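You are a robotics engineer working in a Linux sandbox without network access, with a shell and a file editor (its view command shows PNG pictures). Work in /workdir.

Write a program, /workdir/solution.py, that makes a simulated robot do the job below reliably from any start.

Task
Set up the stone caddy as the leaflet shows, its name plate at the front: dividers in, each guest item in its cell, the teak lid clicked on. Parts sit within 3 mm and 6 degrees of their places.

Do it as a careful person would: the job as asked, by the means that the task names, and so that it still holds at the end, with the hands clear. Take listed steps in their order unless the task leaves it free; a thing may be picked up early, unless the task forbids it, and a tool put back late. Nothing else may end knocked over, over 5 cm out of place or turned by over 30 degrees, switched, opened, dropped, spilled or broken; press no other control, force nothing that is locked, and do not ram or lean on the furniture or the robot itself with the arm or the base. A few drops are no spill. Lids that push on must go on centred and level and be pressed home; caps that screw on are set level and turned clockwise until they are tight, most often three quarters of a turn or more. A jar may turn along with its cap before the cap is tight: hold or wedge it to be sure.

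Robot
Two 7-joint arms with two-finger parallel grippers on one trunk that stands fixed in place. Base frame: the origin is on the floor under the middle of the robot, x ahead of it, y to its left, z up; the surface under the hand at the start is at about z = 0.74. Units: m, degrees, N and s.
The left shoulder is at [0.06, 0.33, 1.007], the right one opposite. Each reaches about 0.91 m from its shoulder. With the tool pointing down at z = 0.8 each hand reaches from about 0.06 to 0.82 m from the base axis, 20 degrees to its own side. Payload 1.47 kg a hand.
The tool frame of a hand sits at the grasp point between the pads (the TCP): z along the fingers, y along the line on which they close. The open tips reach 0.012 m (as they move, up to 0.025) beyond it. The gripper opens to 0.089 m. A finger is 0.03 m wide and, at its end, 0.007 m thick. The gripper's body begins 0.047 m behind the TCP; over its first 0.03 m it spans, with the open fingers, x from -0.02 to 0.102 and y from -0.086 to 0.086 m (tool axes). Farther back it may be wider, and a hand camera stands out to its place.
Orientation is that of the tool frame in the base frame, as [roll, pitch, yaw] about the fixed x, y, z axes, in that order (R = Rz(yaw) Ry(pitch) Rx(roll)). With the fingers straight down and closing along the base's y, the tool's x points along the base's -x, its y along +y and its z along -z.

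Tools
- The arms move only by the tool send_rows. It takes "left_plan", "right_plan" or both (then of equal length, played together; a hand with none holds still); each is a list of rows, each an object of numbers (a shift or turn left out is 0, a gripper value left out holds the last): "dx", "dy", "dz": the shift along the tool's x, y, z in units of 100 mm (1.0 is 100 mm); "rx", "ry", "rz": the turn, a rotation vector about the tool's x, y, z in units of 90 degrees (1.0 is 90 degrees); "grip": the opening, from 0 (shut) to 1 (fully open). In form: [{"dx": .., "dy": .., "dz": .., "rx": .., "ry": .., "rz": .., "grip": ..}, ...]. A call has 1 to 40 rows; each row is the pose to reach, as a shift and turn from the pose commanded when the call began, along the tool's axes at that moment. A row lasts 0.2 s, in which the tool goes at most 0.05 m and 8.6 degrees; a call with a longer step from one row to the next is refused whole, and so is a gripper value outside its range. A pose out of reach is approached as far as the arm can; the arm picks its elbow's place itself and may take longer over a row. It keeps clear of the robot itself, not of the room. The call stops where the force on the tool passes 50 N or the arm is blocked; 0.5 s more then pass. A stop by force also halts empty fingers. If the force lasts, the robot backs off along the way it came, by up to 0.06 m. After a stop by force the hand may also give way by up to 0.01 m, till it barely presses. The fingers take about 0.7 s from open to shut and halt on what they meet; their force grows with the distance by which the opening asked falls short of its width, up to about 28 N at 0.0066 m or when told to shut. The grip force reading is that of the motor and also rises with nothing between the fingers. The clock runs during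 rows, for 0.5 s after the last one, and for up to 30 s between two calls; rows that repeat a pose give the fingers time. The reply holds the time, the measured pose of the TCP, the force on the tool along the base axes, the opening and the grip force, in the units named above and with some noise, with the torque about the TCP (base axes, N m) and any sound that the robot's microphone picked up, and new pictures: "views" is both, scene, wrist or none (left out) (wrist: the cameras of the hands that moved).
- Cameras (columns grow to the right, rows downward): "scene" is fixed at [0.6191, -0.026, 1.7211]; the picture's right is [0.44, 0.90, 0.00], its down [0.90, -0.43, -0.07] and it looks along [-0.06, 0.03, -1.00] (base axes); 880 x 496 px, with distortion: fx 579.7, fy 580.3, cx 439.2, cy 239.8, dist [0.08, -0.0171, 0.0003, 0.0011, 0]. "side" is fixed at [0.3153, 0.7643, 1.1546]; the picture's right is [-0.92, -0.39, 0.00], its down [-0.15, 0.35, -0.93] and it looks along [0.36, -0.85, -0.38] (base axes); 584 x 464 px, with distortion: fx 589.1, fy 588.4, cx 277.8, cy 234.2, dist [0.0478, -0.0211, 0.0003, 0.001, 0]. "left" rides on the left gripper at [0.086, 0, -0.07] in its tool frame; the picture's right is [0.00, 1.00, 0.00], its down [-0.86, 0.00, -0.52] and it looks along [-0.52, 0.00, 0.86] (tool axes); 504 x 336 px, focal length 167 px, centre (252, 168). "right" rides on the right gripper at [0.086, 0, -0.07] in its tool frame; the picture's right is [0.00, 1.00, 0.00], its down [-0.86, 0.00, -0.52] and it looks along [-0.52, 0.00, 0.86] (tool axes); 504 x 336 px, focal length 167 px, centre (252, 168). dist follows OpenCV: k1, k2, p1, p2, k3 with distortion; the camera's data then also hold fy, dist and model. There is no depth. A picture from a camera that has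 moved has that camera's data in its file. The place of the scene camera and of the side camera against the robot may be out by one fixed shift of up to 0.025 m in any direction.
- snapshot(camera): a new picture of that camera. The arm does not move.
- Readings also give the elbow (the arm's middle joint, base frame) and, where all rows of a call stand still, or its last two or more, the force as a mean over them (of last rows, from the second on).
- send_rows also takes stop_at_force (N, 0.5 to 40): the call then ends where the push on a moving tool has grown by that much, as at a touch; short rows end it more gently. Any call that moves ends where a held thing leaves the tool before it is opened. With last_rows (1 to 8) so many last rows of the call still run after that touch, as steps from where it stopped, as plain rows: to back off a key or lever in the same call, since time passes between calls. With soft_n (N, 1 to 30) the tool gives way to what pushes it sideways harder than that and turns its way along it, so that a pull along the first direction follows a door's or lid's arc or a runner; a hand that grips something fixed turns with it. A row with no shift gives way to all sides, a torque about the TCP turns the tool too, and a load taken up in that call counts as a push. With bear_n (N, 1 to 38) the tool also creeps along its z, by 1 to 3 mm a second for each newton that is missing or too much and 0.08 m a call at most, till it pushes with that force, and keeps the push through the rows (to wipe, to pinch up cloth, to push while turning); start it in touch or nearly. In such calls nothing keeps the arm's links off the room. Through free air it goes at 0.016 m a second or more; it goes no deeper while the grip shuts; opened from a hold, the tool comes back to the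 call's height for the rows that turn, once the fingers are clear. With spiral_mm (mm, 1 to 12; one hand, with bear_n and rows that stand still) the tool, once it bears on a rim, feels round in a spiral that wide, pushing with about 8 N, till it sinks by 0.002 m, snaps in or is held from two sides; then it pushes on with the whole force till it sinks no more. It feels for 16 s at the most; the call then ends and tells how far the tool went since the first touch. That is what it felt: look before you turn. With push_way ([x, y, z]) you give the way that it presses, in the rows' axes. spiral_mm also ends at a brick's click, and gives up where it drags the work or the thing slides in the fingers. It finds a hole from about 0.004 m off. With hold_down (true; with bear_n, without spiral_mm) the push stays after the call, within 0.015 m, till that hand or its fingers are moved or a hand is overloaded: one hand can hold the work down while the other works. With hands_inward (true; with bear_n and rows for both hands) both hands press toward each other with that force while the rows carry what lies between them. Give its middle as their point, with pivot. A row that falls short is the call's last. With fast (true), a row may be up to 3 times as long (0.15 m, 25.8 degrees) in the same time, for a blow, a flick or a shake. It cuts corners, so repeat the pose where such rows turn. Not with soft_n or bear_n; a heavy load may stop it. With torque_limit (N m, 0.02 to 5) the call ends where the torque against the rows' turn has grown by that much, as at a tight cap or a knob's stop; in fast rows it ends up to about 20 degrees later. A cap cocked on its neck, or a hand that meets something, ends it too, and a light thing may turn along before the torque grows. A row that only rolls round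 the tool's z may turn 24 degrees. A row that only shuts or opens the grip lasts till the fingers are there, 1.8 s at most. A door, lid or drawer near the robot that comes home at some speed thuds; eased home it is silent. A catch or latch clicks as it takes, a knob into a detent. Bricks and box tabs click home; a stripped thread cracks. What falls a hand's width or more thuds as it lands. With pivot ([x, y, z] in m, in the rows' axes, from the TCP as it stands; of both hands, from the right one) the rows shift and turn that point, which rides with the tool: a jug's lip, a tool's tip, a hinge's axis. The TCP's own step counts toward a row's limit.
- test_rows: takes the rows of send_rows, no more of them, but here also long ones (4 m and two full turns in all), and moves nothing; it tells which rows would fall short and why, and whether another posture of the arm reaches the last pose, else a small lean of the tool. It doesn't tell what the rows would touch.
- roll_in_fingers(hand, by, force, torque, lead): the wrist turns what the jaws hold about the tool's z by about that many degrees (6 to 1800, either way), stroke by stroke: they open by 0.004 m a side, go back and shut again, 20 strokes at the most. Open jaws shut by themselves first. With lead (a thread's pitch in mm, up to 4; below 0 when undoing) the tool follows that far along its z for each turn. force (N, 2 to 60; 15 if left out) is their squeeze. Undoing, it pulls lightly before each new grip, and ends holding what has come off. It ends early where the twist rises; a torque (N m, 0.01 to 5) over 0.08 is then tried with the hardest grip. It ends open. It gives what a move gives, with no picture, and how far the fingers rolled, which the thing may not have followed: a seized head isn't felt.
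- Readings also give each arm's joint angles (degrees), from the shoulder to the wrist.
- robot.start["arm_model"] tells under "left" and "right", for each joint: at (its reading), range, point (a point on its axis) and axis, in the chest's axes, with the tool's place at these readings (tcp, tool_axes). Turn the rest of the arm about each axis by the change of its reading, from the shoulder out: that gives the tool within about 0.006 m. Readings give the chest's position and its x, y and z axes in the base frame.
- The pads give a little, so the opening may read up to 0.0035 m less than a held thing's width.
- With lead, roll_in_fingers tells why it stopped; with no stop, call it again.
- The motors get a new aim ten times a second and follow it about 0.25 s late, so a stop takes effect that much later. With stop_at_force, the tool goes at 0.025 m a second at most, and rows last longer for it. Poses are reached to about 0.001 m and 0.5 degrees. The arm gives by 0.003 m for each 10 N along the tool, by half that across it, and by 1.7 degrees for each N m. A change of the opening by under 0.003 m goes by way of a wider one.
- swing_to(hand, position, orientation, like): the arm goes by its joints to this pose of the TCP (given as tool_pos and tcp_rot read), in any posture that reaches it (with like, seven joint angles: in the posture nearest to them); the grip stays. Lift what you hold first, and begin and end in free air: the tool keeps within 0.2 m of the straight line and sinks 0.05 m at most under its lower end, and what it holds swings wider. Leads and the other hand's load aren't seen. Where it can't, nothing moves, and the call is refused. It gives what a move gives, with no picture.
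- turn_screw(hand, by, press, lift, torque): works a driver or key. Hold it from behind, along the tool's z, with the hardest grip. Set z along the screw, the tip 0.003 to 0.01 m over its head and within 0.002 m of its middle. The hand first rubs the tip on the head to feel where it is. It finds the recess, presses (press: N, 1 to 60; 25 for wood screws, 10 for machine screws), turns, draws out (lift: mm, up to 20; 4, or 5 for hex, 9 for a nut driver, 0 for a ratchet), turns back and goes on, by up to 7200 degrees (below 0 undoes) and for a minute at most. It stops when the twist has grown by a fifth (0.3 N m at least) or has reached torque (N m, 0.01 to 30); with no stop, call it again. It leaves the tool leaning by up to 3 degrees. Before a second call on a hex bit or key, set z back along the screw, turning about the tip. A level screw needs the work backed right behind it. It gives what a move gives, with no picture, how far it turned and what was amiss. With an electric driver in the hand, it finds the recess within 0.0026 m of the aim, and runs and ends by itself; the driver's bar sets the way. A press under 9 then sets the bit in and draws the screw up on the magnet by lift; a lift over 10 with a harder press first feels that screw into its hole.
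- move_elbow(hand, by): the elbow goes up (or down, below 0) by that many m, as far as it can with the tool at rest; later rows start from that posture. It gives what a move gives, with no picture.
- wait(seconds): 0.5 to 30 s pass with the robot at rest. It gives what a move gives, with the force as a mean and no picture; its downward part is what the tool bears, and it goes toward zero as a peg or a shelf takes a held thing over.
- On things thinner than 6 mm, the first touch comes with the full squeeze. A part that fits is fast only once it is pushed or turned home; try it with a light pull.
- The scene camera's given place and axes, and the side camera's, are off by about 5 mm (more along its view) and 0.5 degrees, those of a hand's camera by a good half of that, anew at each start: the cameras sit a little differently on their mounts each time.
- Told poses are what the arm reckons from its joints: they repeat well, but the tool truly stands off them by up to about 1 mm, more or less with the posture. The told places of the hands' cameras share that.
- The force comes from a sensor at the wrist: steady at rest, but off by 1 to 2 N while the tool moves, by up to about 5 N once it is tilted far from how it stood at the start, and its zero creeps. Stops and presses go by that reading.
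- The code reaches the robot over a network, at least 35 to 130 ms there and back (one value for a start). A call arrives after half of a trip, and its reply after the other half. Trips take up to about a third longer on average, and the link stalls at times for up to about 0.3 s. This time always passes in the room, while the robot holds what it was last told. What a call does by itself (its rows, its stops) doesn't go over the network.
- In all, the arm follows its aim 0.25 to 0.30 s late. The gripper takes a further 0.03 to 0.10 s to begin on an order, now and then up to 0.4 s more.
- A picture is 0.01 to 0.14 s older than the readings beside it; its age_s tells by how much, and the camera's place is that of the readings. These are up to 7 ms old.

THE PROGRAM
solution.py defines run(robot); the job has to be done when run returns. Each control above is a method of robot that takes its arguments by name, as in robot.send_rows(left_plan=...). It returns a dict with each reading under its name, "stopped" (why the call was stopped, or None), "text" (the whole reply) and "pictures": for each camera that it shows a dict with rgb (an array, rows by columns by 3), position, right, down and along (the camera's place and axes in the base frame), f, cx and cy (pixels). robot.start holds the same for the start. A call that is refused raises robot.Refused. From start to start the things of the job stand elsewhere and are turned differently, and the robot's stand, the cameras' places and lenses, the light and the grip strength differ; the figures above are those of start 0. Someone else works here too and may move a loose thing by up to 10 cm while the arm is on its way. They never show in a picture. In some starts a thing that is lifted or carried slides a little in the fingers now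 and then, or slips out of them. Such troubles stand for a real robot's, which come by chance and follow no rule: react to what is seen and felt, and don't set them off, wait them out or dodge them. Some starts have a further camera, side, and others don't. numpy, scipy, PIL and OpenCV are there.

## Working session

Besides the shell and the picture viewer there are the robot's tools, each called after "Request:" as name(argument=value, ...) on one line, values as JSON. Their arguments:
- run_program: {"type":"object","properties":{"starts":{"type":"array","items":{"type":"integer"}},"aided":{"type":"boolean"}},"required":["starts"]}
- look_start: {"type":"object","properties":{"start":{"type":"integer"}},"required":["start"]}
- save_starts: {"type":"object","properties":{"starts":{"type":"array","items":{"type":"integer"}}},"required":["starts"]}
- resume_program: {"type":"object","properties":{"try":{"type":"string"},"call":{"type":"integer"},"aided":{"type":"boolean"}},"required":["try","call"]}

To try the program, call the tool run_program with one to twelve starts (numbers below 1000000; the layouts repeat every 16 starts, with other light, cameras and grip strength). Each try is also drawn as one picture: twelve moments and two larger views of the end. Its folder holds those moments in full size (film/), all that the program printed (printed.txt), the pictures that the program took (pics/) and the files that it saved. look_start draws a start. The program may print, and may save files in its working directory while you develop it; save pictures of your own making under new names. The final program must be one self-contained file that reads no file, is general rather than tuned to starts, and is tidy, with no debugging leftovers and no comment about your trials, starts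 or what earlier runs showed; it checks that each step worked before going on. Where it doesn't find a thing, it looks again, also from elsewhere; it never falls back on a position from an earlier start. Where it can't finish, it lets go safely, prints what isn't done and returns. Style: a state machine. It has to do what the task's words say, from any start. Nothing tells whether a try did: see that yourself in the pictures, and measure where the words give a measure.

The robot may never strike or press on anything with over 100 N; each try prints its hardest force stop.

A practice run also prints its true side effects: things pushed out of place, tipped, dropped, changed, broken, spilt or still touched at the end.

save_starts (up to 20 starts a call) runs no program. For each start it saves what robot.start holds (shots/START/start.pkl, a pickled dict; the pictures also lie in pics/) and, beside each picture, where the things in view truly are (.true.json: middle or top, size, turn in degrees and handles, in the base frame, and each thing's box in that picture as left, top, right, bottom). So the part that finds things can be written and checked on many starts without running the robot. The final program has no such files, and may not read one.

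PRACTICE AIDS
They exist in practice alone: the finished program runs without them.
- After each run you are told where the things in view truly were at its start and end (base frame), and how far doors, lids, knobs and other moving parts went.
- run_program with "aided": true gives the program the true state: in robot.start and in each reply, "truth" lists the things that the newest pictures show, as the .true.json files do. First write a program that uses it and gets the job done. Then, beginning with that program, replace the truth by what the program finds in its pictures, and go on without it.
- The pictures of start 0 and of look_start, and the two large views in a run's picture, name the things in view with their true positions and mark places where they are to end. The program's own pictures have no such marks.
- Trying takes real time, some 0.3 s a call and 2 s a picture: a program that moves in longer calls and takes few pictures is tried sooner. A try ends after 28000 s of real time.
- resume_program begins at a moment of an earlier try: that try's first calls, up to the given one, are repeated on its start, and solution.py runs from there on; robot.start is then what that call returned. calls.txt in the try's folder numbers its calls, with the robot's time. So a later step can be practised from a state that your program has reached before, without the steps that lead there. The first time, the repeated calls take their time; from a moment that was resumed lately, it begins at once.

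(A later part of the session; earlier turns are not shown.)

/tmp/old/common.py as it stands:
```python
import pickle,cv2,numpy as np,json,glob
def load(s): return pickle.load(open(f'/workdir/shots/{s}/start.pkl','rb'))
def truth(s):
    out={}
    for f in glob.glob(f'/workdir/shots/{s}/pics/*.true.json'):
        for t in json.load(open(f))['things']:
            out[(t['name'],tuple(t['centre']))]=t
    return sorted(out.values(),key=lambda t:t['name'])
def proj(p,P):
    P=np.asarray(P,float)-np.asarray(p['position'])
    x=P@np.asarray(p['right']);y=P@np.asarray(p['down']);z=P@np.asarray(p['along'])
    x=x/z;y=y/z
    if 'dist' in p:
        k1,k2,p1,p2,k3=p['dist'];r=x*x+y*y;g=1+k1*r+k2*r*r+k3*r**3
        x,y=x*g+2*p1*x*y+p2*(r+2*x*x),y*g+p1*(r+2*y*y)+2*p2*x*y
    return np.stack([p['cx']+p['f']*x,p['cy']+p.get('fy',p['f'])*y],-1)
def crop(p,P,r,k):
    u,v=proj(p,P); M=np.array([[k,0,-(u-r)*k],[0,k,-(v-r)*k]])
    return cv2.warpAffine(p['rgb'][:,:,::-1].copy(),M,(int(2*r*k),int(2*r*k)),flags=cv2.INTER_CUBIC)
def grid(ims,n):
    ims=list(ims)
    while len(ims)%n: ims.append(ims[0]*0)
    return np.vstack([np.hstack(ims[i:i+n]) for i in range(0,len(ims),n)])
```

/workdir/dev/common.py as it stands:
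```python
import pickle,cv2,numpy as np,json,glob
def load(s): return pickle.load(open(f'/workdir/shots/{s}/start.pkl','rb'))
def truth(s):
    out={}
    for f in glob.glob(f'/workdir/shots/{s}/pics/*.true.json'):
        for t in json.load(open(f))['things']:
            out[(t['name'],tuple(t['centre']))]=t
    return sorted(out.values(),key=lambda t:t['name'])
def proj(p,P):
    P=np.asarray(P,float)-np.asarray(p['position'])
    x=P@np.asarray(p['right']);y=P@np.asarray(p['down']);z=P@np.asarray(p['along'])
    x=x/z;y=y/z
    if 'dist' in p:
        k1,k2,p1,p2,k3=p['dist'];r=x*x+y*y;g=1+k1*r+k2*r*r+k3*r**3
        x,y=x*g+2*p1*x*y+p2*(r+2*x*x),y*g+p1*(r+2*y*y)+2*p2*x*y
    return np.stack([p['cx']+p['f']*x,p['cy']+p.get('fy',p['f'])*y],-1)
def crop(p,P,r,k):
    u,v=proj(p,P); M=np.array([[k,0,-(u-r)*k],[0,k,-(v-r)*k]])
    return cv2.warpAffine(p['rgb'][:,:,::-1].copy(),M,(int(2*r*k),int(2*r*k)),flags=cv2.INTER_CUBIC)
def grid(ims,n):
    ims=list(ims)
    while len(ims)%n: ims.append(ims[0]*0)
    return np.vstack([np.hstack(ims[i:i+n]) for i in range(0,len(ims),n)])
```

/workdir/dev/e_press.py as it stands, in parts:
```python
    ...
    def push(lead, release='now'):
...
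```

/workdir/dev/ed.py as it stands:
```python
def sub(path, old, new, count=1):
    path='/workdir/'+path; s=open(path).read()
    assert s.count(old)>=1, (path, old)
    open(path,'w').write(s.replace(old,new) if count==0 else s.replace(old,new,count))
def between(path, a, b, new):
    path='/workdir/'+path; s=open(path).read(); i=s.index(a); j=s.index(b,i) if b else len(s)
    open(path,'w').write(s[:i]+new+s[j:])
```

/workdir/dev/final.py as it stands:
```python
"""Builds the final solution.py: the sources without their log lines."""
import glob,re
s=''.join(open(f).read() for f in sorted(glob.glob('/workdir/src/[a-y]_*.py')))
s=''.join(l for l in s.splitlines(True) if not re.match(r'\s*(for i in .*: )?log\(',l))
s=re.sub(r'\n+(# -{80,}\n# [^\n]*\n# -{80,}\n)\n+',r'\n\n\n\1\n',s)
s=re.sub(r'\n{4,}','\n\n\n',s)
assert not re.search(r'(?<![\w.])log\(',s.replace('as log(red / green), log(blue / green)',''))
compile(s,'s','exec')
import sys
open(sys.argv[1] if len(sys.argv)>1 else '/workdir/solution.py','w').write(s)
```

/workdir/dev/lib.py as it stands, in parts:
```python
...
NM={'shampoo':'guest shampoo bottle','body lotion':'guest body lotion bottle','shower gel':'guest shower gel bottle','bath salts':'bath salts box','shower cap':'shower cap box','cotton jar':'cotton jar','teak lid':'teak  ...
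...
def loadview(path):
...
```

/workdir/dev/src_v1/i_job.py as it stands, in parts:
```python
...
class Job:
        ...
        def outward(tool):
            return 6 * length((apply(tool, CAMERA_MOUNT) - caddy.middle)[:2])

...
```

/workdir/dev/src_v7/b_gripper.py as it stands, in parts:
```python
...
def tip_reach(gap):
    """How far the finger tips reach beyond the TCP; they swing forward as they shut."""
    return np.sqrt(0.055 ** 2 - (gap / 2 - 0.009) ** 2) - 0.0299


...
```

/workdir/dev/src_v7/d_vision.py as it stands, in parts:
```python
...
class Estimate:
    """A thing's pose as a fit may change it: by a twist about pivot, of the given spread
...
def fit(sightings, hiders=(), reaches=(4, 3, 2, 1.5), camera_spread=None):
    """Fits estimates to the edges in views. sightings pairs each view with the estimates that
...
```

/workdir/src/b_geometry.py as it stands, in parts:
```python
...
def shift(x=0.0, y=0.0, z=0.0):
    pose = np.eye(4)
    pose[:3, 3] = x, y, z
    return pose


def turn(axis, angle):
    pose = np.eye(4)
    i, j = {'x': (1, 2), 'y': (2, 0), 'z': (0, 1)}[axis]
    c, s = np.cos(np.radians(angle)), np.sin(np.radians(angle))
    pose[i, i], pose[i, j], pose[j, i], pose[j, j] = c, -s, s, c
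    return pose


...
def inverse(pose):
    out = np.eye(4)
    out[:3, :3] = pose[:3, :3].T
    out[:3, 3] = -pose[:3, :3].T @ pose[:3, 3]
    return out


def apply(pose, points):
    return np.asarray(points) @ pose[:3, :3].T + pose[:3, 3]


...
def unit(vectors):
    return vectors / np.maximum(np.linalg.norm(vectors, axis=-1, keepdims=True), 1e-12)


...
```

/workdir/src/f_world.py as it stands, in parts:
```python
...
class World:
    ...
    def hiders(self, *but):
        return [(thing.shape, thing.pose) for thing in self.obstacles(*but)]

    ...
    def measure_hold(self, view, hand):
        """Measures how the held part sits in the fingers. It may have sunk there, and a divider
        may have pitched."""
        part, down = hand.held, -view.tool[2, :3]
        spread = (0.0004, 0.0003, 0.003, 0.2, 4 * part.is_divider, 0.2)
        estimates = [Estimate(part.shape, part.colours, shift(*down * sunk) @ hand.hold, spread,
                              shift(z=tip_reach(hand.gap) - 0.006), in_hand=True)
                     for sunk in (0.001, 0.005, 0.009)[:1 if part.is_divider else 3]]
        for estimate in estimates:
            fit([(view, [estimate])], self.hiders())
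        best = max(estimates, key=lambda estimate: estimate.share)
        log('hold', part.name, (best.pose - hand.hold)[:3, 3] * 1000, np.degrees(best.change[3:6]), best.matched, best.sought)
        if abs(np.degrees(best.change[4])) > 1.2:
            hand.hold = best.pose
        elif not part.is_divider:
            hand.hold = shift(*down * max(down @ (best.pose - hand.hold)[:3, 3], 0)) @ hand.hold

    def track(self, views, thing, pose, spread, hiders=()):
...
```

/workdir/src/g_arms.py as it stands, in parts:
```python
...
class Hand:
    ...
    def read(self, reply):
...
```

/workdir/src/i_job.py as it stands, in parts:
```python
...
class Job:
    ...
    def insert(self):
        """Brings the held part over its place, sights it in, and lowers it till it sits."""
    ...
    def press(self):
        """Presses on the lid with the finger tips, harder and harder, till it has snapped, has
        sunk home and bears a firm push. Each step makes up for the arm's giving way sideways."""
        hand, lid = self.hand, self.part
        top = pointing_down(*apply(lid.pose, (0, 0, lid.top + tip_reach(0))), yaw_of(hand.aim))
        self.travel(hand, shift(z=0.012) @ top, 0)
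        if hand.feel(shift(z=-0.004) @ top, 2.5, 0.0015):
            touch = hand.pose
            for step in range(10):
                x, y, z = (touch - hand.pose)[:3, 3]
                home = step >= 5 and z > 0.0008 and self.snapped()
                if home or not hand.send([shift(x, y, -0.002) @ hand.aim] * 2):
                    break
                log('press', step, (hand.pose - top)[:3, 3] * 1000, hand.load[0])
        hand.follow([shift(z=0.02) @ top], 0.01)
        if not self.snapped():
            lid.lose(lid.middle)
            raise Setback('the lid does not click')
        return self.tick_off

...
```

```bash
cd /workdir; python - <<'E'
import sys; sys.path.insert(0,'dev')
from ed import *
sub('src/i_job.py',"""            touch = hand.pose
            for step in range(10):
                x, y, z = (touch - hand.pose)[:3, 3]
""","""            touch, inward = hand.pose, unit((hand.shoulder - top[:3, 3]) * (1, 1, 0))
            for step in range(10):
                x, y, z = (touch - hand.pose)[:3, 3] + 0.0009 * inward
""")
sub('src/i_job.py',"""        sunk home and bears a firm push. Each step makes up for the arm's giving way sideways.\"\"\"""","""        sunk home and bears a firm push. Each step makes up for the arm's giving way outward.\"\"\"""")
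E
python dev/final.py
show(){ awk -v p="> insert $2" 'index($0,p){s="";f=1} f{s=s"\n"$0} f&&/> survey/{t=s;f=0} END{print t}' runs/$1/log.txt | grep -v "merit\|> " | cut -c1-140; }
for a in "043_start75|shower gel" "043_start91|shower gel" "043_start43|body lotion" "043_start213|body lotion" "034_start36|body lotion" "034_start26|shower gel" "034_start28|shampoo" "034_start35|shampoo" "034_start35|shower gel"; do echo "== $a"; show "${a%|*}" "${a#*|}"; done
```

```text
== 043_start75|shower gel

624 #259   true-hold [-0.26 -1.33 0.28] tilt 2
624 #259 hold shower gel [0.02 -1.10 -0.34] [0.30 -0.00 0.00] 73 116
624 #259 track caddy [0.37 0.25 0.00] [-0.00 0.00 -0.11] 185 192
636 #264 lower shower gel at [0.07 0.09 -23.69] [-0.20 -0.10 -0.07]
637 #265    push [-0.02 0.05 -22.09] [-0.16 -0.22 -0.28] [-0.09 0.01 0.00]
641 #266 lower shower gel at [-0.29 0.13 -0.39] [-0.20 0.00 -0.07]
645 #270 track shower gel [2.07 1.09 -0.23] [-0.80 -0.66 -0.00] 114 117
645 #270 track shower gel [1.85 1.59 0.00] [-0.00 -0.00 -0.00] 116 117
== 043_start91|shower gel

632 #254   true-hold [-0.44 -1.75 -0.18] tilt 1
632 #254 hold shower gel [-0.00 -1.07 -0.13] [0.35 -0.00 -0.00] 90 112
632 #254 track caddy [0.04 0.21 -0.00] [-0.00 0.00 -0.05] 186 186
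646 #259 lower shower gel at [-0.27 -0.04 -0.23] [-0.20 0.10 0.12]
651 #263 track shower gel [1.48 0.75 -0.10] [-0.53 -0.36 0.00] 110 116
651 #263 track shower gel [1.28 1.08 0.00] [-0.00 -0.00 0.00] 109 116
== 043_start43|body lotion

582 #235   true-hold [-0.08 -2.55 0.10] tilt 2
582 #235 hold body lotion [0.10 -0.90 -0.61] [0.25 0.00 -0.01] 61 117
582 #235 track caddy [0.32 -0.13 0.00] [0.00 0.00 0.04] 178 178
596 #240 lower body lotion at [0.72 -0.01 -0.30] [-0.10 0.10 -0.08]
600 #244 track body lotion [2.10 0.65 -0.14] [-0.53 0.07 0.00] 100 108
600 #244 track body lotion [2.08 0.88 0.00] [-0.00 0.00 0.00] 103 109
== 043_start213|body lotion

555 #232   true-hold [0.06 1.77 -0.53] tilt 2
555 #232 hold body lotion [-0.03 1.56 -0.21] [-0.48 -0.00 -0.00] 99 112
555 #232 track caddy [-0.00 0.62 0.00] [-0.00 0.00 0.01] 176 186
570 #238 lower body lotion at [0.25 -0.40 -0.37] [-0.10 0.10 0.12]
574 #242 track body lotion [2.10 -0.99 -0.04] [-0.23 -0.02 0.00] 91 103
574 #242 track body lotion [2.13 -0.84 -0.00] [-0.00 -0.00 0.00] 89 102
== 034_start36|body lotion

386 #167   true-hold [-0.22 -0.00 0.84] tilt 0
386 #167 hold body lotion [-0.01 0.35 -0.64] [-0.13 -0.00 0.00] 104 112
386 #167 track caddy [-0.88 0.21 0.00] [-0.00 -0.00 0.01] 281 297
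401 #173 lower body lotion at [-0.22 0.10 -0.34] [0.10 0.10 -0.16]
406 #177 track body lotion [0.10 -0.39 -0.15] [-0.29 -1.18 0.00] 124 128
406 #177 track body lotion [-0.54 -0.37 0.00] [-0.00 -0.00 0.00] 122 128
== 034_start26|shower gel

544 #239   true-hold [0.48 0.60 0.46] tilt 1
544 #239 hold shower gel [0.01 0.38 0.14] [-0.21 0.00 0.00] 108 115
544 #239 track caddy [0.18 0.28 0.00] [-0.00 0.00 -0.18] 191 194
558 #244 lower shower gel at [-0.46 0.23 -0.21] [-0.00 -0.10 -0.07]
562 #248 track shower gel [-0.77 -0.78 -0.09] [-0.46 -0.13 -0.00] 112 122
562 #248 track shower gel [-0.89 -0.53 0.00] [-0.00 0.00 -0.00] 113 123
== 034_start28|shampoo

414 #182   true-hold [0.88 0.43 0.34] tilt 0
414 #182 hold shampoo [-0.03 0.17 0.02] [-0.11 -0.00 0.00] 106 112
414 #182 track caddy [-0.20 -0.15 0.00] [0.00 0.00 0.02] 194 199
429 #188 lower shampoo at [-0.18 -0.39 -0.12] [0.10 0.10 -0.13]
434 #192 track shampoo [0.13 0.26 -0.19] [0.45 -0.41 0.00] 110 117
434 #192 track shampoo [-0.02 0.03 0.00] [-0.00 -0.00 0.00] 112 119
== 034_start35|shampoo

323 #145   true-hold [0.99 0.36 -0.28] tilt 1
323 #145 hold shampoo [-0.11 0.68 -0.10] [-0.25 -0.00 0.00] 103 111
323 #145 track caddy [-0.08 -0.23 0.00] [0.00 0.00 0.09] 198 198
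340 #152 lower shampoo at [0.10 -0.40 -0.12] [0.10 0.10 -0.30]
345 #156 track shampoo [0.54 -0.22 0.22] [-0.24 0.32 0.00] 111 120
345 #156 track shampoo [0.61 -0.14 -0.00] [0.00 0.00 -0.00] 105 118
== 034_start35|shower gel

469 #217   true-hold [-0.57 1.15 0.24] tilt 2
469 #217 hold shower gel [-0.03 0.71 -1.25] [-0.24 0.00 0.00] 77 112
469 #217 track caddy [0.31 0.03 0.00] [-0.00 0.00 -0.22] 190 193
482 #222 lower shower gel at [-0.01 -0.32 -1.34] [-0.10 0.00 -0.09]
486 #226 track shower gel [-0.75 -0.52 -0.00] [-0.58 -0.33 0.00] 109 120
486 #226 track shower gel [-0.96 -0.13 0.00] [-0.00 0.00 0.00] 114 124
```

```bash
cd /workdir; cat > dev/t18.py <<'E'
import sys,os,re; sys.path.insert(0,'/workdir/dev'); os.chdir('/workdir/dev')
exec(open('/workdir/dev/lib.py').read())
def log(*a): pass
np.set_printoptions(suppress=True,linewidth=170,precision=2)
from multiprocessing import Pool
jobs=[]
for lg in sorted(glob.glob('/workdir/runs/03[1-4]*/log.txt')+glob.glob('/workdir/runs/043*/log.txt')):
    for l in open(lg):
        m=re.match(r'\d+ #(\d+) hold (sham|body|shower|bath|cotton)',l)
        if m:
            p=os.path.dirname(lg)+'/views/%03d.pkl'%int(m.group(1))
            if os.path.exists(p): jobs.append(p)
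def one(p):
    w,v,d=loadview(p)
    name,hold=d['state']['held'][v.camera]; part=[q for q in w.parts if q.name==name][0]
    ts=[t for t in d['truth'] or [] if t['name']==NM[name]]
    if not ts: return None
    mid=apply(v.tool@hold,part.shape.middle); true=(np.array(ts[0]['centre'])-mid)@v.tool[:3,:3]*1000
    out=[]; down=-v.tool[2,:3]
    for roll,pitch in ((0.2,0),(1.5,0),(1.5,1.0)):
        es=[Estimate(part.shape,part.colours,shift(*down*s)@hold,(0.0004,0.0003,0.003,roll,pitch,0.2),shift(z=tip_reach(v.gap)-0.006),in_hand=True) for s in (0.001,0.005,0.009)]
        for e in es: fit([(v,[e])],w.hiders())
        e=max(es,key=lambda e:e.share)
        out.append((*(apply(e.pose,part.shape.middle)-apply(hold,part.shape.middle))*1000,*np.degrees(e.change[3:5]),e.share,e.change[1]*1000))
    return p,name,true,ts[0]['tilt'],np.array(out)
if __name__=='__main__':
    R=[r for r in Pool(2).map(one,jobs) if r]; pickle.dump(R,open('t18.pkl','wb'))
    for kinds in (('shampoo','body lotion','shower gel'),('bath salts','shower cap'),('cotton jar',)):
        S=[r for r in R if r[1] in kinds]; T=np.array([r[2] for r in S]); O=np.array([r[4] for r in S])
        print(kinds,len(S),'true rms',np.sqrt((T**2).mean(0)))
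        for i in range(3): print('   variant',i,'residual rms',np.sqrt(((T-O[:,i,:3])**2).mean(0)),'max',np.abs(T-O[:,i,:3]).max(0),'share',np.percentile(O[:,i,5],[0,10,50]),'roll sd',O[:,i,3].std().round(2))
    for r in R:
        if r[3]>=2 or abs(r[4][1,3])>0.8: print(r[0][14:],r[1],'true',r[2],r[3],'|',r[4][1],'|',r[4][2,[0,4]])
E
time python dev/t18.py
```

```text
('shampoo', 'body lotion', 'shower gel') 68 true rms [0.58 0.8  0.75]
   variant 0 residual rms [0.58 0.52 0.61] max [1.6  1.86 1.67] share [0.52 0.74 0.92] roll sd 0.22
   variant 1 residual rms [0.58 0.47 0.59] max [1.67 1.26 1.64] share [0.64 0.86 0.94] roll sd 0.77
   variant 2 residual rms [0.61 0.47 0.58] max [1.64 1.25 1.62] share [0.64 0.86 0.94] roll sd 0.76
('bath salts', 'shower cap') 44 true rms [0.71 0.51 0.54]
   variant 0 residual rms [0.69 0.53 0.76] max [1.93 1.25 2.21] share [0.66 0.84 0.94] roll sd 0.05
   variant 1 residual rms [0.69 0.53 0.77] max [1.93 1.26 2.21] share [0.66 0.83 0.94] roll sd 0.25
   variant 2 residual rms [0.73 0.53 0.77] max [2.15 1.26 1.85] share [0.74 0.87 0.95] roll sd 0.25
('cotton jar',) 21 true rms [0.5  0.56 1.  ]
   variant 0 residual rms [0.51 0.58 0.91] max [0.98 1.37 1.39] share [0.5  0.57 0.69] roll sd 0.05
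   variant 1 residual rms [0.51 0.58 0.93] max [0.98 1.4  1.45] share [0.52 0.58 0.69] roll sd 0.25
   variant 2 residual rms [0.64 0.59 0.84] max [1.37 1.42 1.69] share [0.53 0.61 0.71] roll sd 0.27
033_start16/views/376.pkl shower gel true [ 0.37  1.41 -0.15] 2 | [ 0.09  1.1  -1.12 -1.67  0.    0.94 -0.07] | [0.13 0.16]
033_start19/views/471.pkl bath salts true [-0.44 -0.02  0.44] 180 | [-0.04 -0.24 -0.32  0.45 -0.    0.94 -0.08] | [-0.06 -0.04]
034_start26/views/239.pkl shower gel true [0.48 0.6  0.46] 1 | [ 0.05  0.28  0.06 -0.82  0.    0.89 -0.31] | [0.21 0.22]
034_start30/views/166.pkl shampoo true [ 0.25  1.03 -0.57] 1 | [-0.07  0.7  -0.56 -1.27  0.    0.94 -0.16] | [-0.07  0.01]
034_start35/views/217.pkl shower gel true [-0.57  1.15  0.24] 2 | [-0.02  1.24 -0.9  -1.66  0.    0.85  0.11] | [0.13 0.27]
034_start36/views/132.pkl shampoo true [ 0.09 -0.53  0.19] 1 | [-0.04 -0.55  0.02  0.87 -0.    0.95  0.09] | [-0.15 -0.2 ]
034_start36/views/193.pkl shower gel true [-0.3   1.61  0.09] 2 | [ 0.08  1.1  -0.18 -1.6   0.    0.88 -0.04] | [0.15 0.11]
034_start37/views/226.pkl body lotion true [ 0.78  1.67 -0.11] 2 | [-0.01  1.33 -0.09 -1.74 -0.    0.93  0.04] | [-0.23 -0.34]
043_start213/views/232.pkl body lotion true [ 0.06  1.77 -0.53] 2 | [-0.12  1.25 -0.09 -1.6  -0.    0.94 -0.01] | [-0.25 -0.35]
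043_start215/views/148.pkl shampoo true [-0.19 -0.25 -0.5 ] 2 | [-0.07 -0.98 -0.94  1.5   0.    0.93  0.07] | [-0.05  0.05]
043_start215/views/182.pkl body lotion true [-0.33  0.91  0.65] 1 | [-0.06  0.67 -0.31 -0.82 -0.    0.97  0.09] | [-0.27 -0.26]
043_start43/views/235.pkl body lotion true [-0.08 -2.55  0.1 ] 2 | [-0.06 -1.29 -0.55  1.86 -0.    0.9   0.03] | [-0.17 -0.17]
043_start59/views/187.pkl shampoo true [ 0.15  0.21 -0.81] 1 | [-0.03  0.68 -1.34 -0.94 -0.    0.97 -0.  ] | [-0.03 -0.  ]
043_start59/views/230.pkl body lotion true [ 1.19 -0.74 -0.2 ] 1 | [ 0.04 -0.69  0.6   1.11 -0.    0.94  0.12] | [-0.1  -0.15]
043_start75/views/259.pkl shower gel true [-0.26 -1.33  0.28] 2 | [-0.06 -1.52 -0.53  2.07 -0.    0.96  0.03] | [-0.15 -0.17]
043_start91/views/230.pkl body lotion true [-1.11 -1.39  0.13] 1 | [ 0.01 -0.55  0.2   0.83 -0.    0.94  0.07] | [-0.08 -0.14]
043_start91/views/254.pkl shower gel true [-0.44 -1.75 -0.18] 1 | [ 0.03 -1.03 -0.25  1.4   0.    0.94 -0.01] | [-0.03  0.01]
real	0m17.962s
user	0m33.763s
sys	0m0.654s
```

```bash
cd /workdir; python - <<'E'
import sys; sys.path.insert(0,'dev')
from ed import *
sub('src/f_world.py',"""        \"\"\"Measures how the held part sits in the fingers. It may have sunk there, and a divider
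        may have pitched.\"\"\"""","""        \"\"\"Measures how the held part sits in the fingers. It may have sunk there, a bottle may
        lean toward one of them, and a divider may have pitched.\"\"\"""")
sub('src/f_world.py',"spread = (0.0004, 0.0003, 0.003, 0.2, 4 * part.is_divider, 0.2)","spread = (0.0004, 0.0003, 0.003, 1.5 if part.cap else 0.2, 4 * part.is_divider, 0.2)")
sub('src/f_world.py',"""            hand.hold = shift(*down * max(down @ (best.pose - hand.hold)[:3, 3], 0)) @ hand.hold
""","""            sunk = max(down @ (best.pose - hand.hold)[:3, 3], 0)
            lean = best.pivot @ turn('x', np.degrees(best.change[3])) @ inverse(best.pivot)
            hand.hold = shift(*down * sunk) @ lean @ hand.hold
""")
E
dev/build.sh dev/dbg.py
```

```text
(no output)
```

Request:
run_program(starts=[43,75,213,215,35,36,37,30], aided=true)

```text
start 43: the program ran to its end; ended at 845 s after 376 calls; force stops 0; side effects: none; picture: runs/046_start43/film.png
truly, at the start (base frame, m): stone caddy middle [0.761, 0.189, 0.76], turned 99.0 degrees; long divider middle [0.593, 0.378, 0.766], turned -61.0 degrees; short divider middle [0.632, 0.4, 0.766], turned -61.0 degrees; short divider middle [0.671, 0.422, 0.766], turned -61.0 degrees; guest shampoo bottle middle [0.582, 0.124, 0.786], turned 174.0 degrees; guest body lotion bottle middle [0.725, 0.025, 0.786], turned -52.0 degrees; guest shower gel bottle middle [0.497, -0.178, 0.786], turned -95.0 degrees; bath salts box middle [0.597, 0.264, 0.769], turned -164.0 degrees; shower cap box middle [0.458, 0.088, 0.769], turned 39.0 degrees; cotton jar middle [0.796, 0.06, 0.766], turned -97.0 degrees; teak lid middle [0.534, -0.058, 0.747], turned -76.0 degrees; divider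 stand middle [0.632, 0.4, 0.748], turned -61.0 degrees
truly, at the end (base frame, m): stone caddy middle [0.68, 0.198, 0.76], turned -91.0 degrees; long divider middle [0.68, 0.198, 0.774], turned -91.0 degrees; short divider middle [0.68, 0.22, 0.774], turned -1.0 degrees; short divider middle [0.679, 0.175, 0.774], turned -1.0 degrees; guest shampoo bottle middle [0.703, 0.242, 0.8], turned -127.0 degrees; guest body lotion bottle middle [0.702, 0.197, 0.8], turned -83.0 degrees; guest shower gel bottle middle [0.701, 0.152, 0.8], turned -111.0 degrees; bath salts box middle [0.659, 0.243, 0.783], turned 179.0 degrees; shower cap box middle [0.656, 0.153, 0.783], turned 89.0 degrees; cotton jar middle [0.658, 0.198, 0.78], turned -67.0 degrees; teak lid middle [0.658, 0.198, 0.807], turned -32.0 degrees; divider stand middle [0.632, 0.4, 0.748], turned -61.0 degrees
The caddy is set up.

start 75: the program ran to its end; ended at 883 s after 397 calls; force stops 0; side effects: none; picture: runs/046_start75/film.png
truly, at the start (base frame, m): stone caddy middle [0.761, 0.189, 0.76], turned 99.0 degrees; long divider middle [0.593, 0.378, 0.766], turned -61.0 degrees; short divider middle [0.632, 0.4, 0.766], turned -61.0 degrees; short divider middle [0.671, 0.422, 0.766], turned -61.0 degrees; guest shampoo bottle middle [0.582, 0.124, 0.786], turned 174.0 degrees; guest body lotion bottle middle [0.725, 0.025, 0.786], turned -52.0 degrees; guest shower gel bottle middle [0.497, -0.178, 0.786], turned -95.0 degrees; bath salts box middle [0.597, 0.264, 0.769], turned -164.0 degrees; shower cap box middle [0.458, 0.088, 0.769], turned 39.0 degrees; cotton jar middle [0.796, 0.06, 0.766], turned -97.0 degrees; teak lid middle [0.534, -0.058, 0.747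], turned -76.0 degrees
truly, at the end (base frame, m): stone caddy middle [0.679, 0.196, 0.76], turned -91.0 degrees; long divider middle [0.679, 0.196, 0.774], turned -91.0 degrees; short divider middle [0.678, 0.173, 0.774], turned -1.0 degrees; short divider middle [0.679, 0.218, 0.774], turned -1.0 degrees; guest shampoo bottle middle [0.702, 0.241, 0.8], turned -127.0 degrees; guest body lotion bottle middle [0.702, 0.195, 0.8], turned -84.0 degrees; guest shower gel bottle middle [0.7, 0.15, 0.8], turned -111.0 degrees; bath salts box middle [0.657, 0.241, 0.783], turned 179.0 degrees; shower cap box middle [0.656, 0.151, 0.783], turned 89.0 degrees; cotton jar middle [0.657, 0.196, 0.78], turned -67.0 degrees; teak lid middle [0.657, 0.196, 0.807], turned -31.0 degrees; divider stand middle [0.63, 0.399, 0.748], turned -61.0 degrees
The caddy is set up.

start 213: the program ran to its end; ended at 856 s after 385 calls; force stops 0; side effects: none; picture: runs/046_start213/film.png
truly, at the start (base frame, m): stone caddy middle [0.625, 0.068, 0.76], turned -121.0 degrees; long divider middle [0.503, 0.28, 0.766], turned -129.0 degrees; short divider middle [0.539, 0.252, 0.766], turned -129.0 degrees; short divider middle [0.574, 0.224, 0.766], turned -129.0 degrees; guest shampoo bottle middle [0.612, -0.066, 0.786], turned 160.0 degrees; guest body lotion bottle middle [0.782, -0.049, 0.786], turned -40.0 degrees; guest shower gel bottle middle [0.46, -0.166, 0.786], turned -34.0 degrees; bath salts box middle [0.594, -0.193, 0.769], turned 130.0 degrees; shower cap box middle [0.871, -0.237, 0.769], turned -69.0 degrees; cotton jar middle [0.485, 0.099, 0.766], turned 49.0 degrees; teak lid middle [0.699, -0.12, 0.747], turned -115.0 degrees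; divider stand middle [0.539, 0.252, 0.748], turned -129.0 degrees
truly, at the end (base frame, m): stone caddy middle [0.582, 0.005, 0.76], turned -90.0 degrees; long divider middle [0.581, 0.005, 0.774], turned 90.0 degrees; short divider middle [0.581, 0.028, 0.774], turned -180.0 degrees; short divider middle [0.581, -0.017, 0.774], turned -179.0 degrees; guest shampoo bottle middle [0.604, 0.05, 0.8], turned -165.0 degrees; guest body lotion bottle middle [0.604, 0.005, 0.8], turned 5.0 degrees; guest shower gel bottle middle [0.605, -0.04, 0.8], turned -109.0 degrees; bath salts box middle [0.56, 0.05, 0.783], turned -90.0 degrees; shower cap box middle [0.56, -0.04, 0.783], turned 90.0 degrees; cotton jar middle [0.559, 0.006, 0.78], turned -101.0 degrees; teak lid middle [0.559, 0.006, 0.807], turned 49.0 degrees; divider stand middle [0.539, 0.252, 0.748], turned -129.0 degrees
The caddy is set up.

start 215: the program ran to its end; ended at 762 s after 348 calls; force stops 0; side effects: none; picture: runs/046_start215/film.png
truly, at the start (base frame, m): stone caddy middle [0.586, 0.118, 0.76], turned 176.0 degrees; long divider middle [0.681, 0.294, 0.766], turned -100.0 degrees; short divider middle [0.725, 0.286, 0.766], turned -100.0 degrees; short divider middle [0.769, 0.278, 0.766], turned -100.0 degrees; guest shampoo bottle middle [0.721, 0.02, 0.786], turned -97.0 degrees; guest body lotion bottle middle [0.592, -0.175, 0.786], turned -20.0 degrees; guest shower gel bottle middle [0.614, -0.028, 0.786], turned 86.0 degrees; bath salts box middle [0.538, -0.049, 0.769], turned 4.0 degrees; shower cap box middle [0.556, -0.338, 0.769], turned 86.0 degrees; cotton jar middle [0.739, -0.141, 0.766], turned -68.0 degrees; teak lid middle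 [0.523, -0.183, 0.747], turned -91.0 degrees; divider stand middle [0.725, 0.286, 0.748], turned -100.0 degrees
truly, at the end (base frame, m): stone caddy middle [0.518, 0.08, 0.76], turned -91.0 degrees; long divider middle [0.518, 0.08, 0.774], turned 89.0 degrees; short divider middle [0.518, 0.102, 0.774], turned 180.0 degrees; short divider middle [0.517, 0.058, 0.774], turned 180.0 degrees; guest shampoo bottle middle [0.541, 0.124, 0.8], turned -22.0 degrees; guest body lotion bottle middle [0.541, 0.08, 0.8], turned 24.0 degrees; guest shower gel bottle middle [0.54, 0.036, 0.8], turned -5.0 degrees; bath salts box middle [0.497, 0.126, 0.783], turned 89.0 degrees; shower cap box middle [0.495, 0.036, 0.783], turned -91.0 degrees; cotton jar middle [0.495, 0.081, 0.78], turned 98.0 degrees; teak lid middle [0.495, 0.081, 0.807], turned 73.0 degrees
Setback: the fingers lost the wall of the caddy
The caddy is set up.

start 35: the program ran to its end; ended at 719 s after 335 calls; force stops 0; side effects: none; picture: runs/046_start35/film.png
truly, at the start (base frame, m): stone caddy middle [0.596, -0.046, 0.76], turned -96.0 degrees; long divider middle [0.541, 0.12, 0.766], turned -74.0 degrees; short divider middle [0.585, 0.132, 0.766], turned -74.0 degrees; short divider middle [0.628, 0.144, 0.766], turned -74.0 degrees; guest shampoo bottle middle [0.679, -0.42, 0.786], turned 117.0 degrees; guest body lotion bottle middle [0.695, -0.211, 0.786], turned -108.0 degrees; guest shower gel bottle middle [0.74, -0.071, 0.786], turned 29.0 degrees; bath salts box middle [0.599, -0.251, 0.769], turned -102.0 degrees; shower cap box middle [0.671, -0.313, 0.769], turned -142.0 degrees; cotton jar middle [0.466, -0.173, 0.766], turned -20.0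 degrees; teak lid middle [0.535, -0.186, 0.747], turned -176.0 degrees; divider stand middle [0.585, 0.132, 0.748], turned -74.0 degrees
truly, at the end (base frame, m): stone caddy middle [0.541, -0.057, 0.76], turned -90.0 degrees; long divider middle [0.541, -0.057, 0.774], turned -90.0 degrees; short divider middle [0.542, -0.035, 0.774], turned 0.0 degrees; short divider middle [0.542, -0.08, 0.774], turned 0.0 degrees; guest shampoo bottle middle [0.565, -0.012, 0.8], turned -168.0 degrees; guest body lotion bottle middle [0.564, -0.056, 0.8], turned -63.0 degrees; guest shower gel bottle middle [0.564, -0.102, 0.8], turned -46.0 degrees; bath salts box middle [0.518, -0.013, 0.783], turned 90.0 degrees; shower cap box middle [0.518, -0.101, 0.783], turned 0.0 degrees; cotton jar middle [0.518, -0.056, 0.78], turned 145.0 degrees; teak lid middle [0.518, -0.056, 0.807], turned 64.0 degrees
The caddy is set up.

start 36: the program ran to its end; ended at 741 s after 333 calls; force stops 0; side effects: none; picture: runs/046_start36/film.png
truly, at the start (base frame, m): stone caddy middle [0.61, 0.078, 0.76], turned 105.0 degrees; long divider middle [0.632, 0.299, 0.766], turned -104.0 degrees; short divider middle [0.675, 0.288, 0.766], turned -104.0 degrees; short divider middle [0.719, 0.277, 0.766], turned -104.0 degrees; guest shampoo bottle middle [0.513, 0.271, 0.786], turned -5.0 degrees; guest body lotion bottle middle [0.676, -0.127, 0.786], turned 126.0 degrees; guest shower gel bottle middle [0.753, -0.212, 0.786], turned -16.0 degrees; bath salts box middle [0.403, 0.114, 0.769], turned -136.0 degrees; shower cap box middle [0.476, 0.045, 0.769], turned 77.0 degrees; cotton jar middle [0.731, -0.003, 0.766], turned 157.0 degrees; teak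 lid middle [0.468, -0.079, 0.747], turned -111.0 degrees; divider stand middle [0.675, 0.288, 0.748], turned -104.0 degrees
truly, at the end (base frame, m): stone caddy middle [0.581, 0.006, 0.76], turned -89.0 degrees; long divider middle [0.581, 0.006, 0.774], turned 91.0 degrees; short divider middle [0.581, 0.029, 0.774], turned -179.0 degrees; short divider middle [0.581, -0.016, 0.774], turned -179.0 degrees; guest shampoo bottle middle [0.603, 0.051, 0.8], turned 41.0 degrees; guest body lotion bottle middle [0.603, 0.006, 0.8], turned 172.0 degrees; guest shower gel bottle middle [0.604, -0.038, 0.8], turned -90.0 degrees; bath salts box middle [0.558, 0.05, 0.783], turned 91.0 degrees; shower cap box middle [0.558, -0.039, 0.783], turned -89.0 degrees; cotton jar middle [0.56, 0.006, 0.78], turned -54.0 degrees; teak lid middle [0.56, 0.006, 0.807], turned 40.0 degrees
The caddy is set up.

start 37: the program ran to its end; ended at 846 s after 378 calls; force stops 0; side effects: none; picture: runs/046_start37/film.png
truly, at the start (base frame, m): stone caddy middle [0.625, 0.068, 0.76], turned -121.0 degrees; long divider middle [0.503, 0.28, 0.766], turned -129.0 degrees; short divider middle [0.539, 0.252, 0.766], turned -129.0 degrees; short divider middle [0.574, 0.224, 0.766], turned -129.0 degrees; guest shampoo bottle middle [0.612, -0.066, 0.786], turned 160.0 degrees; guest body lotion bottle middle [0.782, -0.049, 0.786], turned -40.0 degrees; guest shower gel bottle middle [0.46, -0.166, 0.786], turned -34.0 degrees; bath salts box middle [0.594, -0.193, 0.769], turned 130.0 degrees; shower cap box middle [0.871, -0.237, 0.769], turned -69.0 degrees; cotton jar middle [0.485, 0.099, 0.766], turned 49.0 degrees; teak lid middle [0.699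, -0.12, 0.747], turned -115.0 degrees; divider stand middle [0.539, 0.252, 0.748], turned -129.0 degrees
truly, at the end (base frame, m): stone caddy middle [0.582, 0.004, 0.76], turned -90.0 degrees; long divider middle [0.581, 0.004, 0.774], turned 90.0 degrees; short divider middle [0.581, -0.018, 0.774], turned -180.0 degrees; short divider middle [0.582, 0.027, 0.774], turned -180.0 degrees; guest shampoo bottle middle [0.605, 0.049, 0.8], turned -170.0 degrees; guest body lotion bottle middle [0.605, 0.004, 0.8], turned 5.0 degrees; guest shower gel bottle middle [0.604, -0.041, 0.8], turned -110.0 degrees; bath salts box middle [0.56, 0.049, 0.783], turned -90.0 degrees; shower cap box middle [0.559, -0.041, 0.783], turned 90.0 degrees; cotton jar middle [0.559, 0.004, 0.78], turned -101.0 degrees; teak lid middle [0.559, 0.004, 0.807], turned 49.0 degrees; divider stand middle [0.539, 0.252, 0.748], turned -128.0 degrees
Setback: the fingers met something beside the wall of the caddy
The caddy is set up.

start 30: the program ran to its end; ended at 806 s after 362 calls; force stops 0; side effects: none; picture: runs/046_start30/film.png
truly, at the start (base frame, m): stone caddy middle [0.642, 0.043, 0.76], turned 59.0 degrees; long divider middle [0.6, 0.313, 0.766], turned -127.0 degrees; short divider middle [0.636, 0.286, 0.766], turned -127.0 degrees; short divider middle [0.672, 0.259, 0.766], turned -127.0 degrees; guest shampoo bottle middle [0.767, 0.037, 0.786], turned 105.0 degrees; guest body lotion bottle middle [0.53, -0.219, 0.786], turned 81.0 degrees; guest shower gel bottle middle [0.63, -0.28, 0.786], turned -60.0 degrees; bath salts box middle [0.649, -0.199, 0.769], turned 109.0 degrees; shower cap box middle [0.473, -0.244, 0.769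], turned -170.0 degrees; cotton jar middle [0.508, 0.075, 0.766], turned 150.0 degrees; teak lid middle [0.638, -0.095, 0.747], turned -8.0 degrees
truly, at the end (base frame, m): stone caddy middle [0.559, 0.016, 0.76], turned -90.0 degrees; long divider middle [0.559, 0.016, 0.774], turned 91.0 degrees; short divider middle [0.559, 0.039, 0.774], turned -179.0 degrees; short divider middle [0.559, -0.007, 0.774], turned -179.0 degrees; guest shampoo bottle middle [0.581, 0.061, 0.8], turned 166.0 degrees; guest body lotion bottle middle [0.58, 0.016, 0.8], turned 126.0 degrees; guest shower gel bottle middle [0.582, -0.03, 0.8], turned -120.0 degrees; bath salts box middle [0.536, 0.061, 0.783], turned -90.0 degrees; shower cap box middle [0.537, -0.029, 0.783], turned 0.0 degrees; cotton jar middle [0.537, 0.016, 0.78], turned -1.0 degrees; teak lid middle [0.537, 0.016, 0.807], turned -173.0 degrees
The caddy is set up.
```

```bash
cd /workdir && python dev/final.py && wc -l solution.py && awk 'length>100' solution.py | wc -l && grep -n "log(" solution.py | head; grep -n -i "debug\|trial\|start 0\|TODO\|truth" solution.py | head; cp solution.py dev/final_v2.py; rm -rf dev/src_v8; cp -r src dev/src_v8; python -m pyflakes solution.py 2>&1 | head
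```

```text
2232 solution.py
0
314:# Colours as log(red / green), log(blue / green), measured against the table in the same picture:
583:        logs = np.log(cv2.GaussianBlur(self.rgb, (0, 0), 0.8) + 4)
585:        sample = sample[sample[:, 1] > np.log(60)]
1121:                colours = np.log(view.sample(view.rgb, pixels) + 10)[:, shown]
920:        trials = [middle @ twist(sign * step) @ inverse(middle) @ pose
922:        scores = [overlap(searches, trial) for trial in trials]
924:            best, pose = max(scores), trials[int(np.argmax(scores))]
python3.13: No module named pyflakes
```

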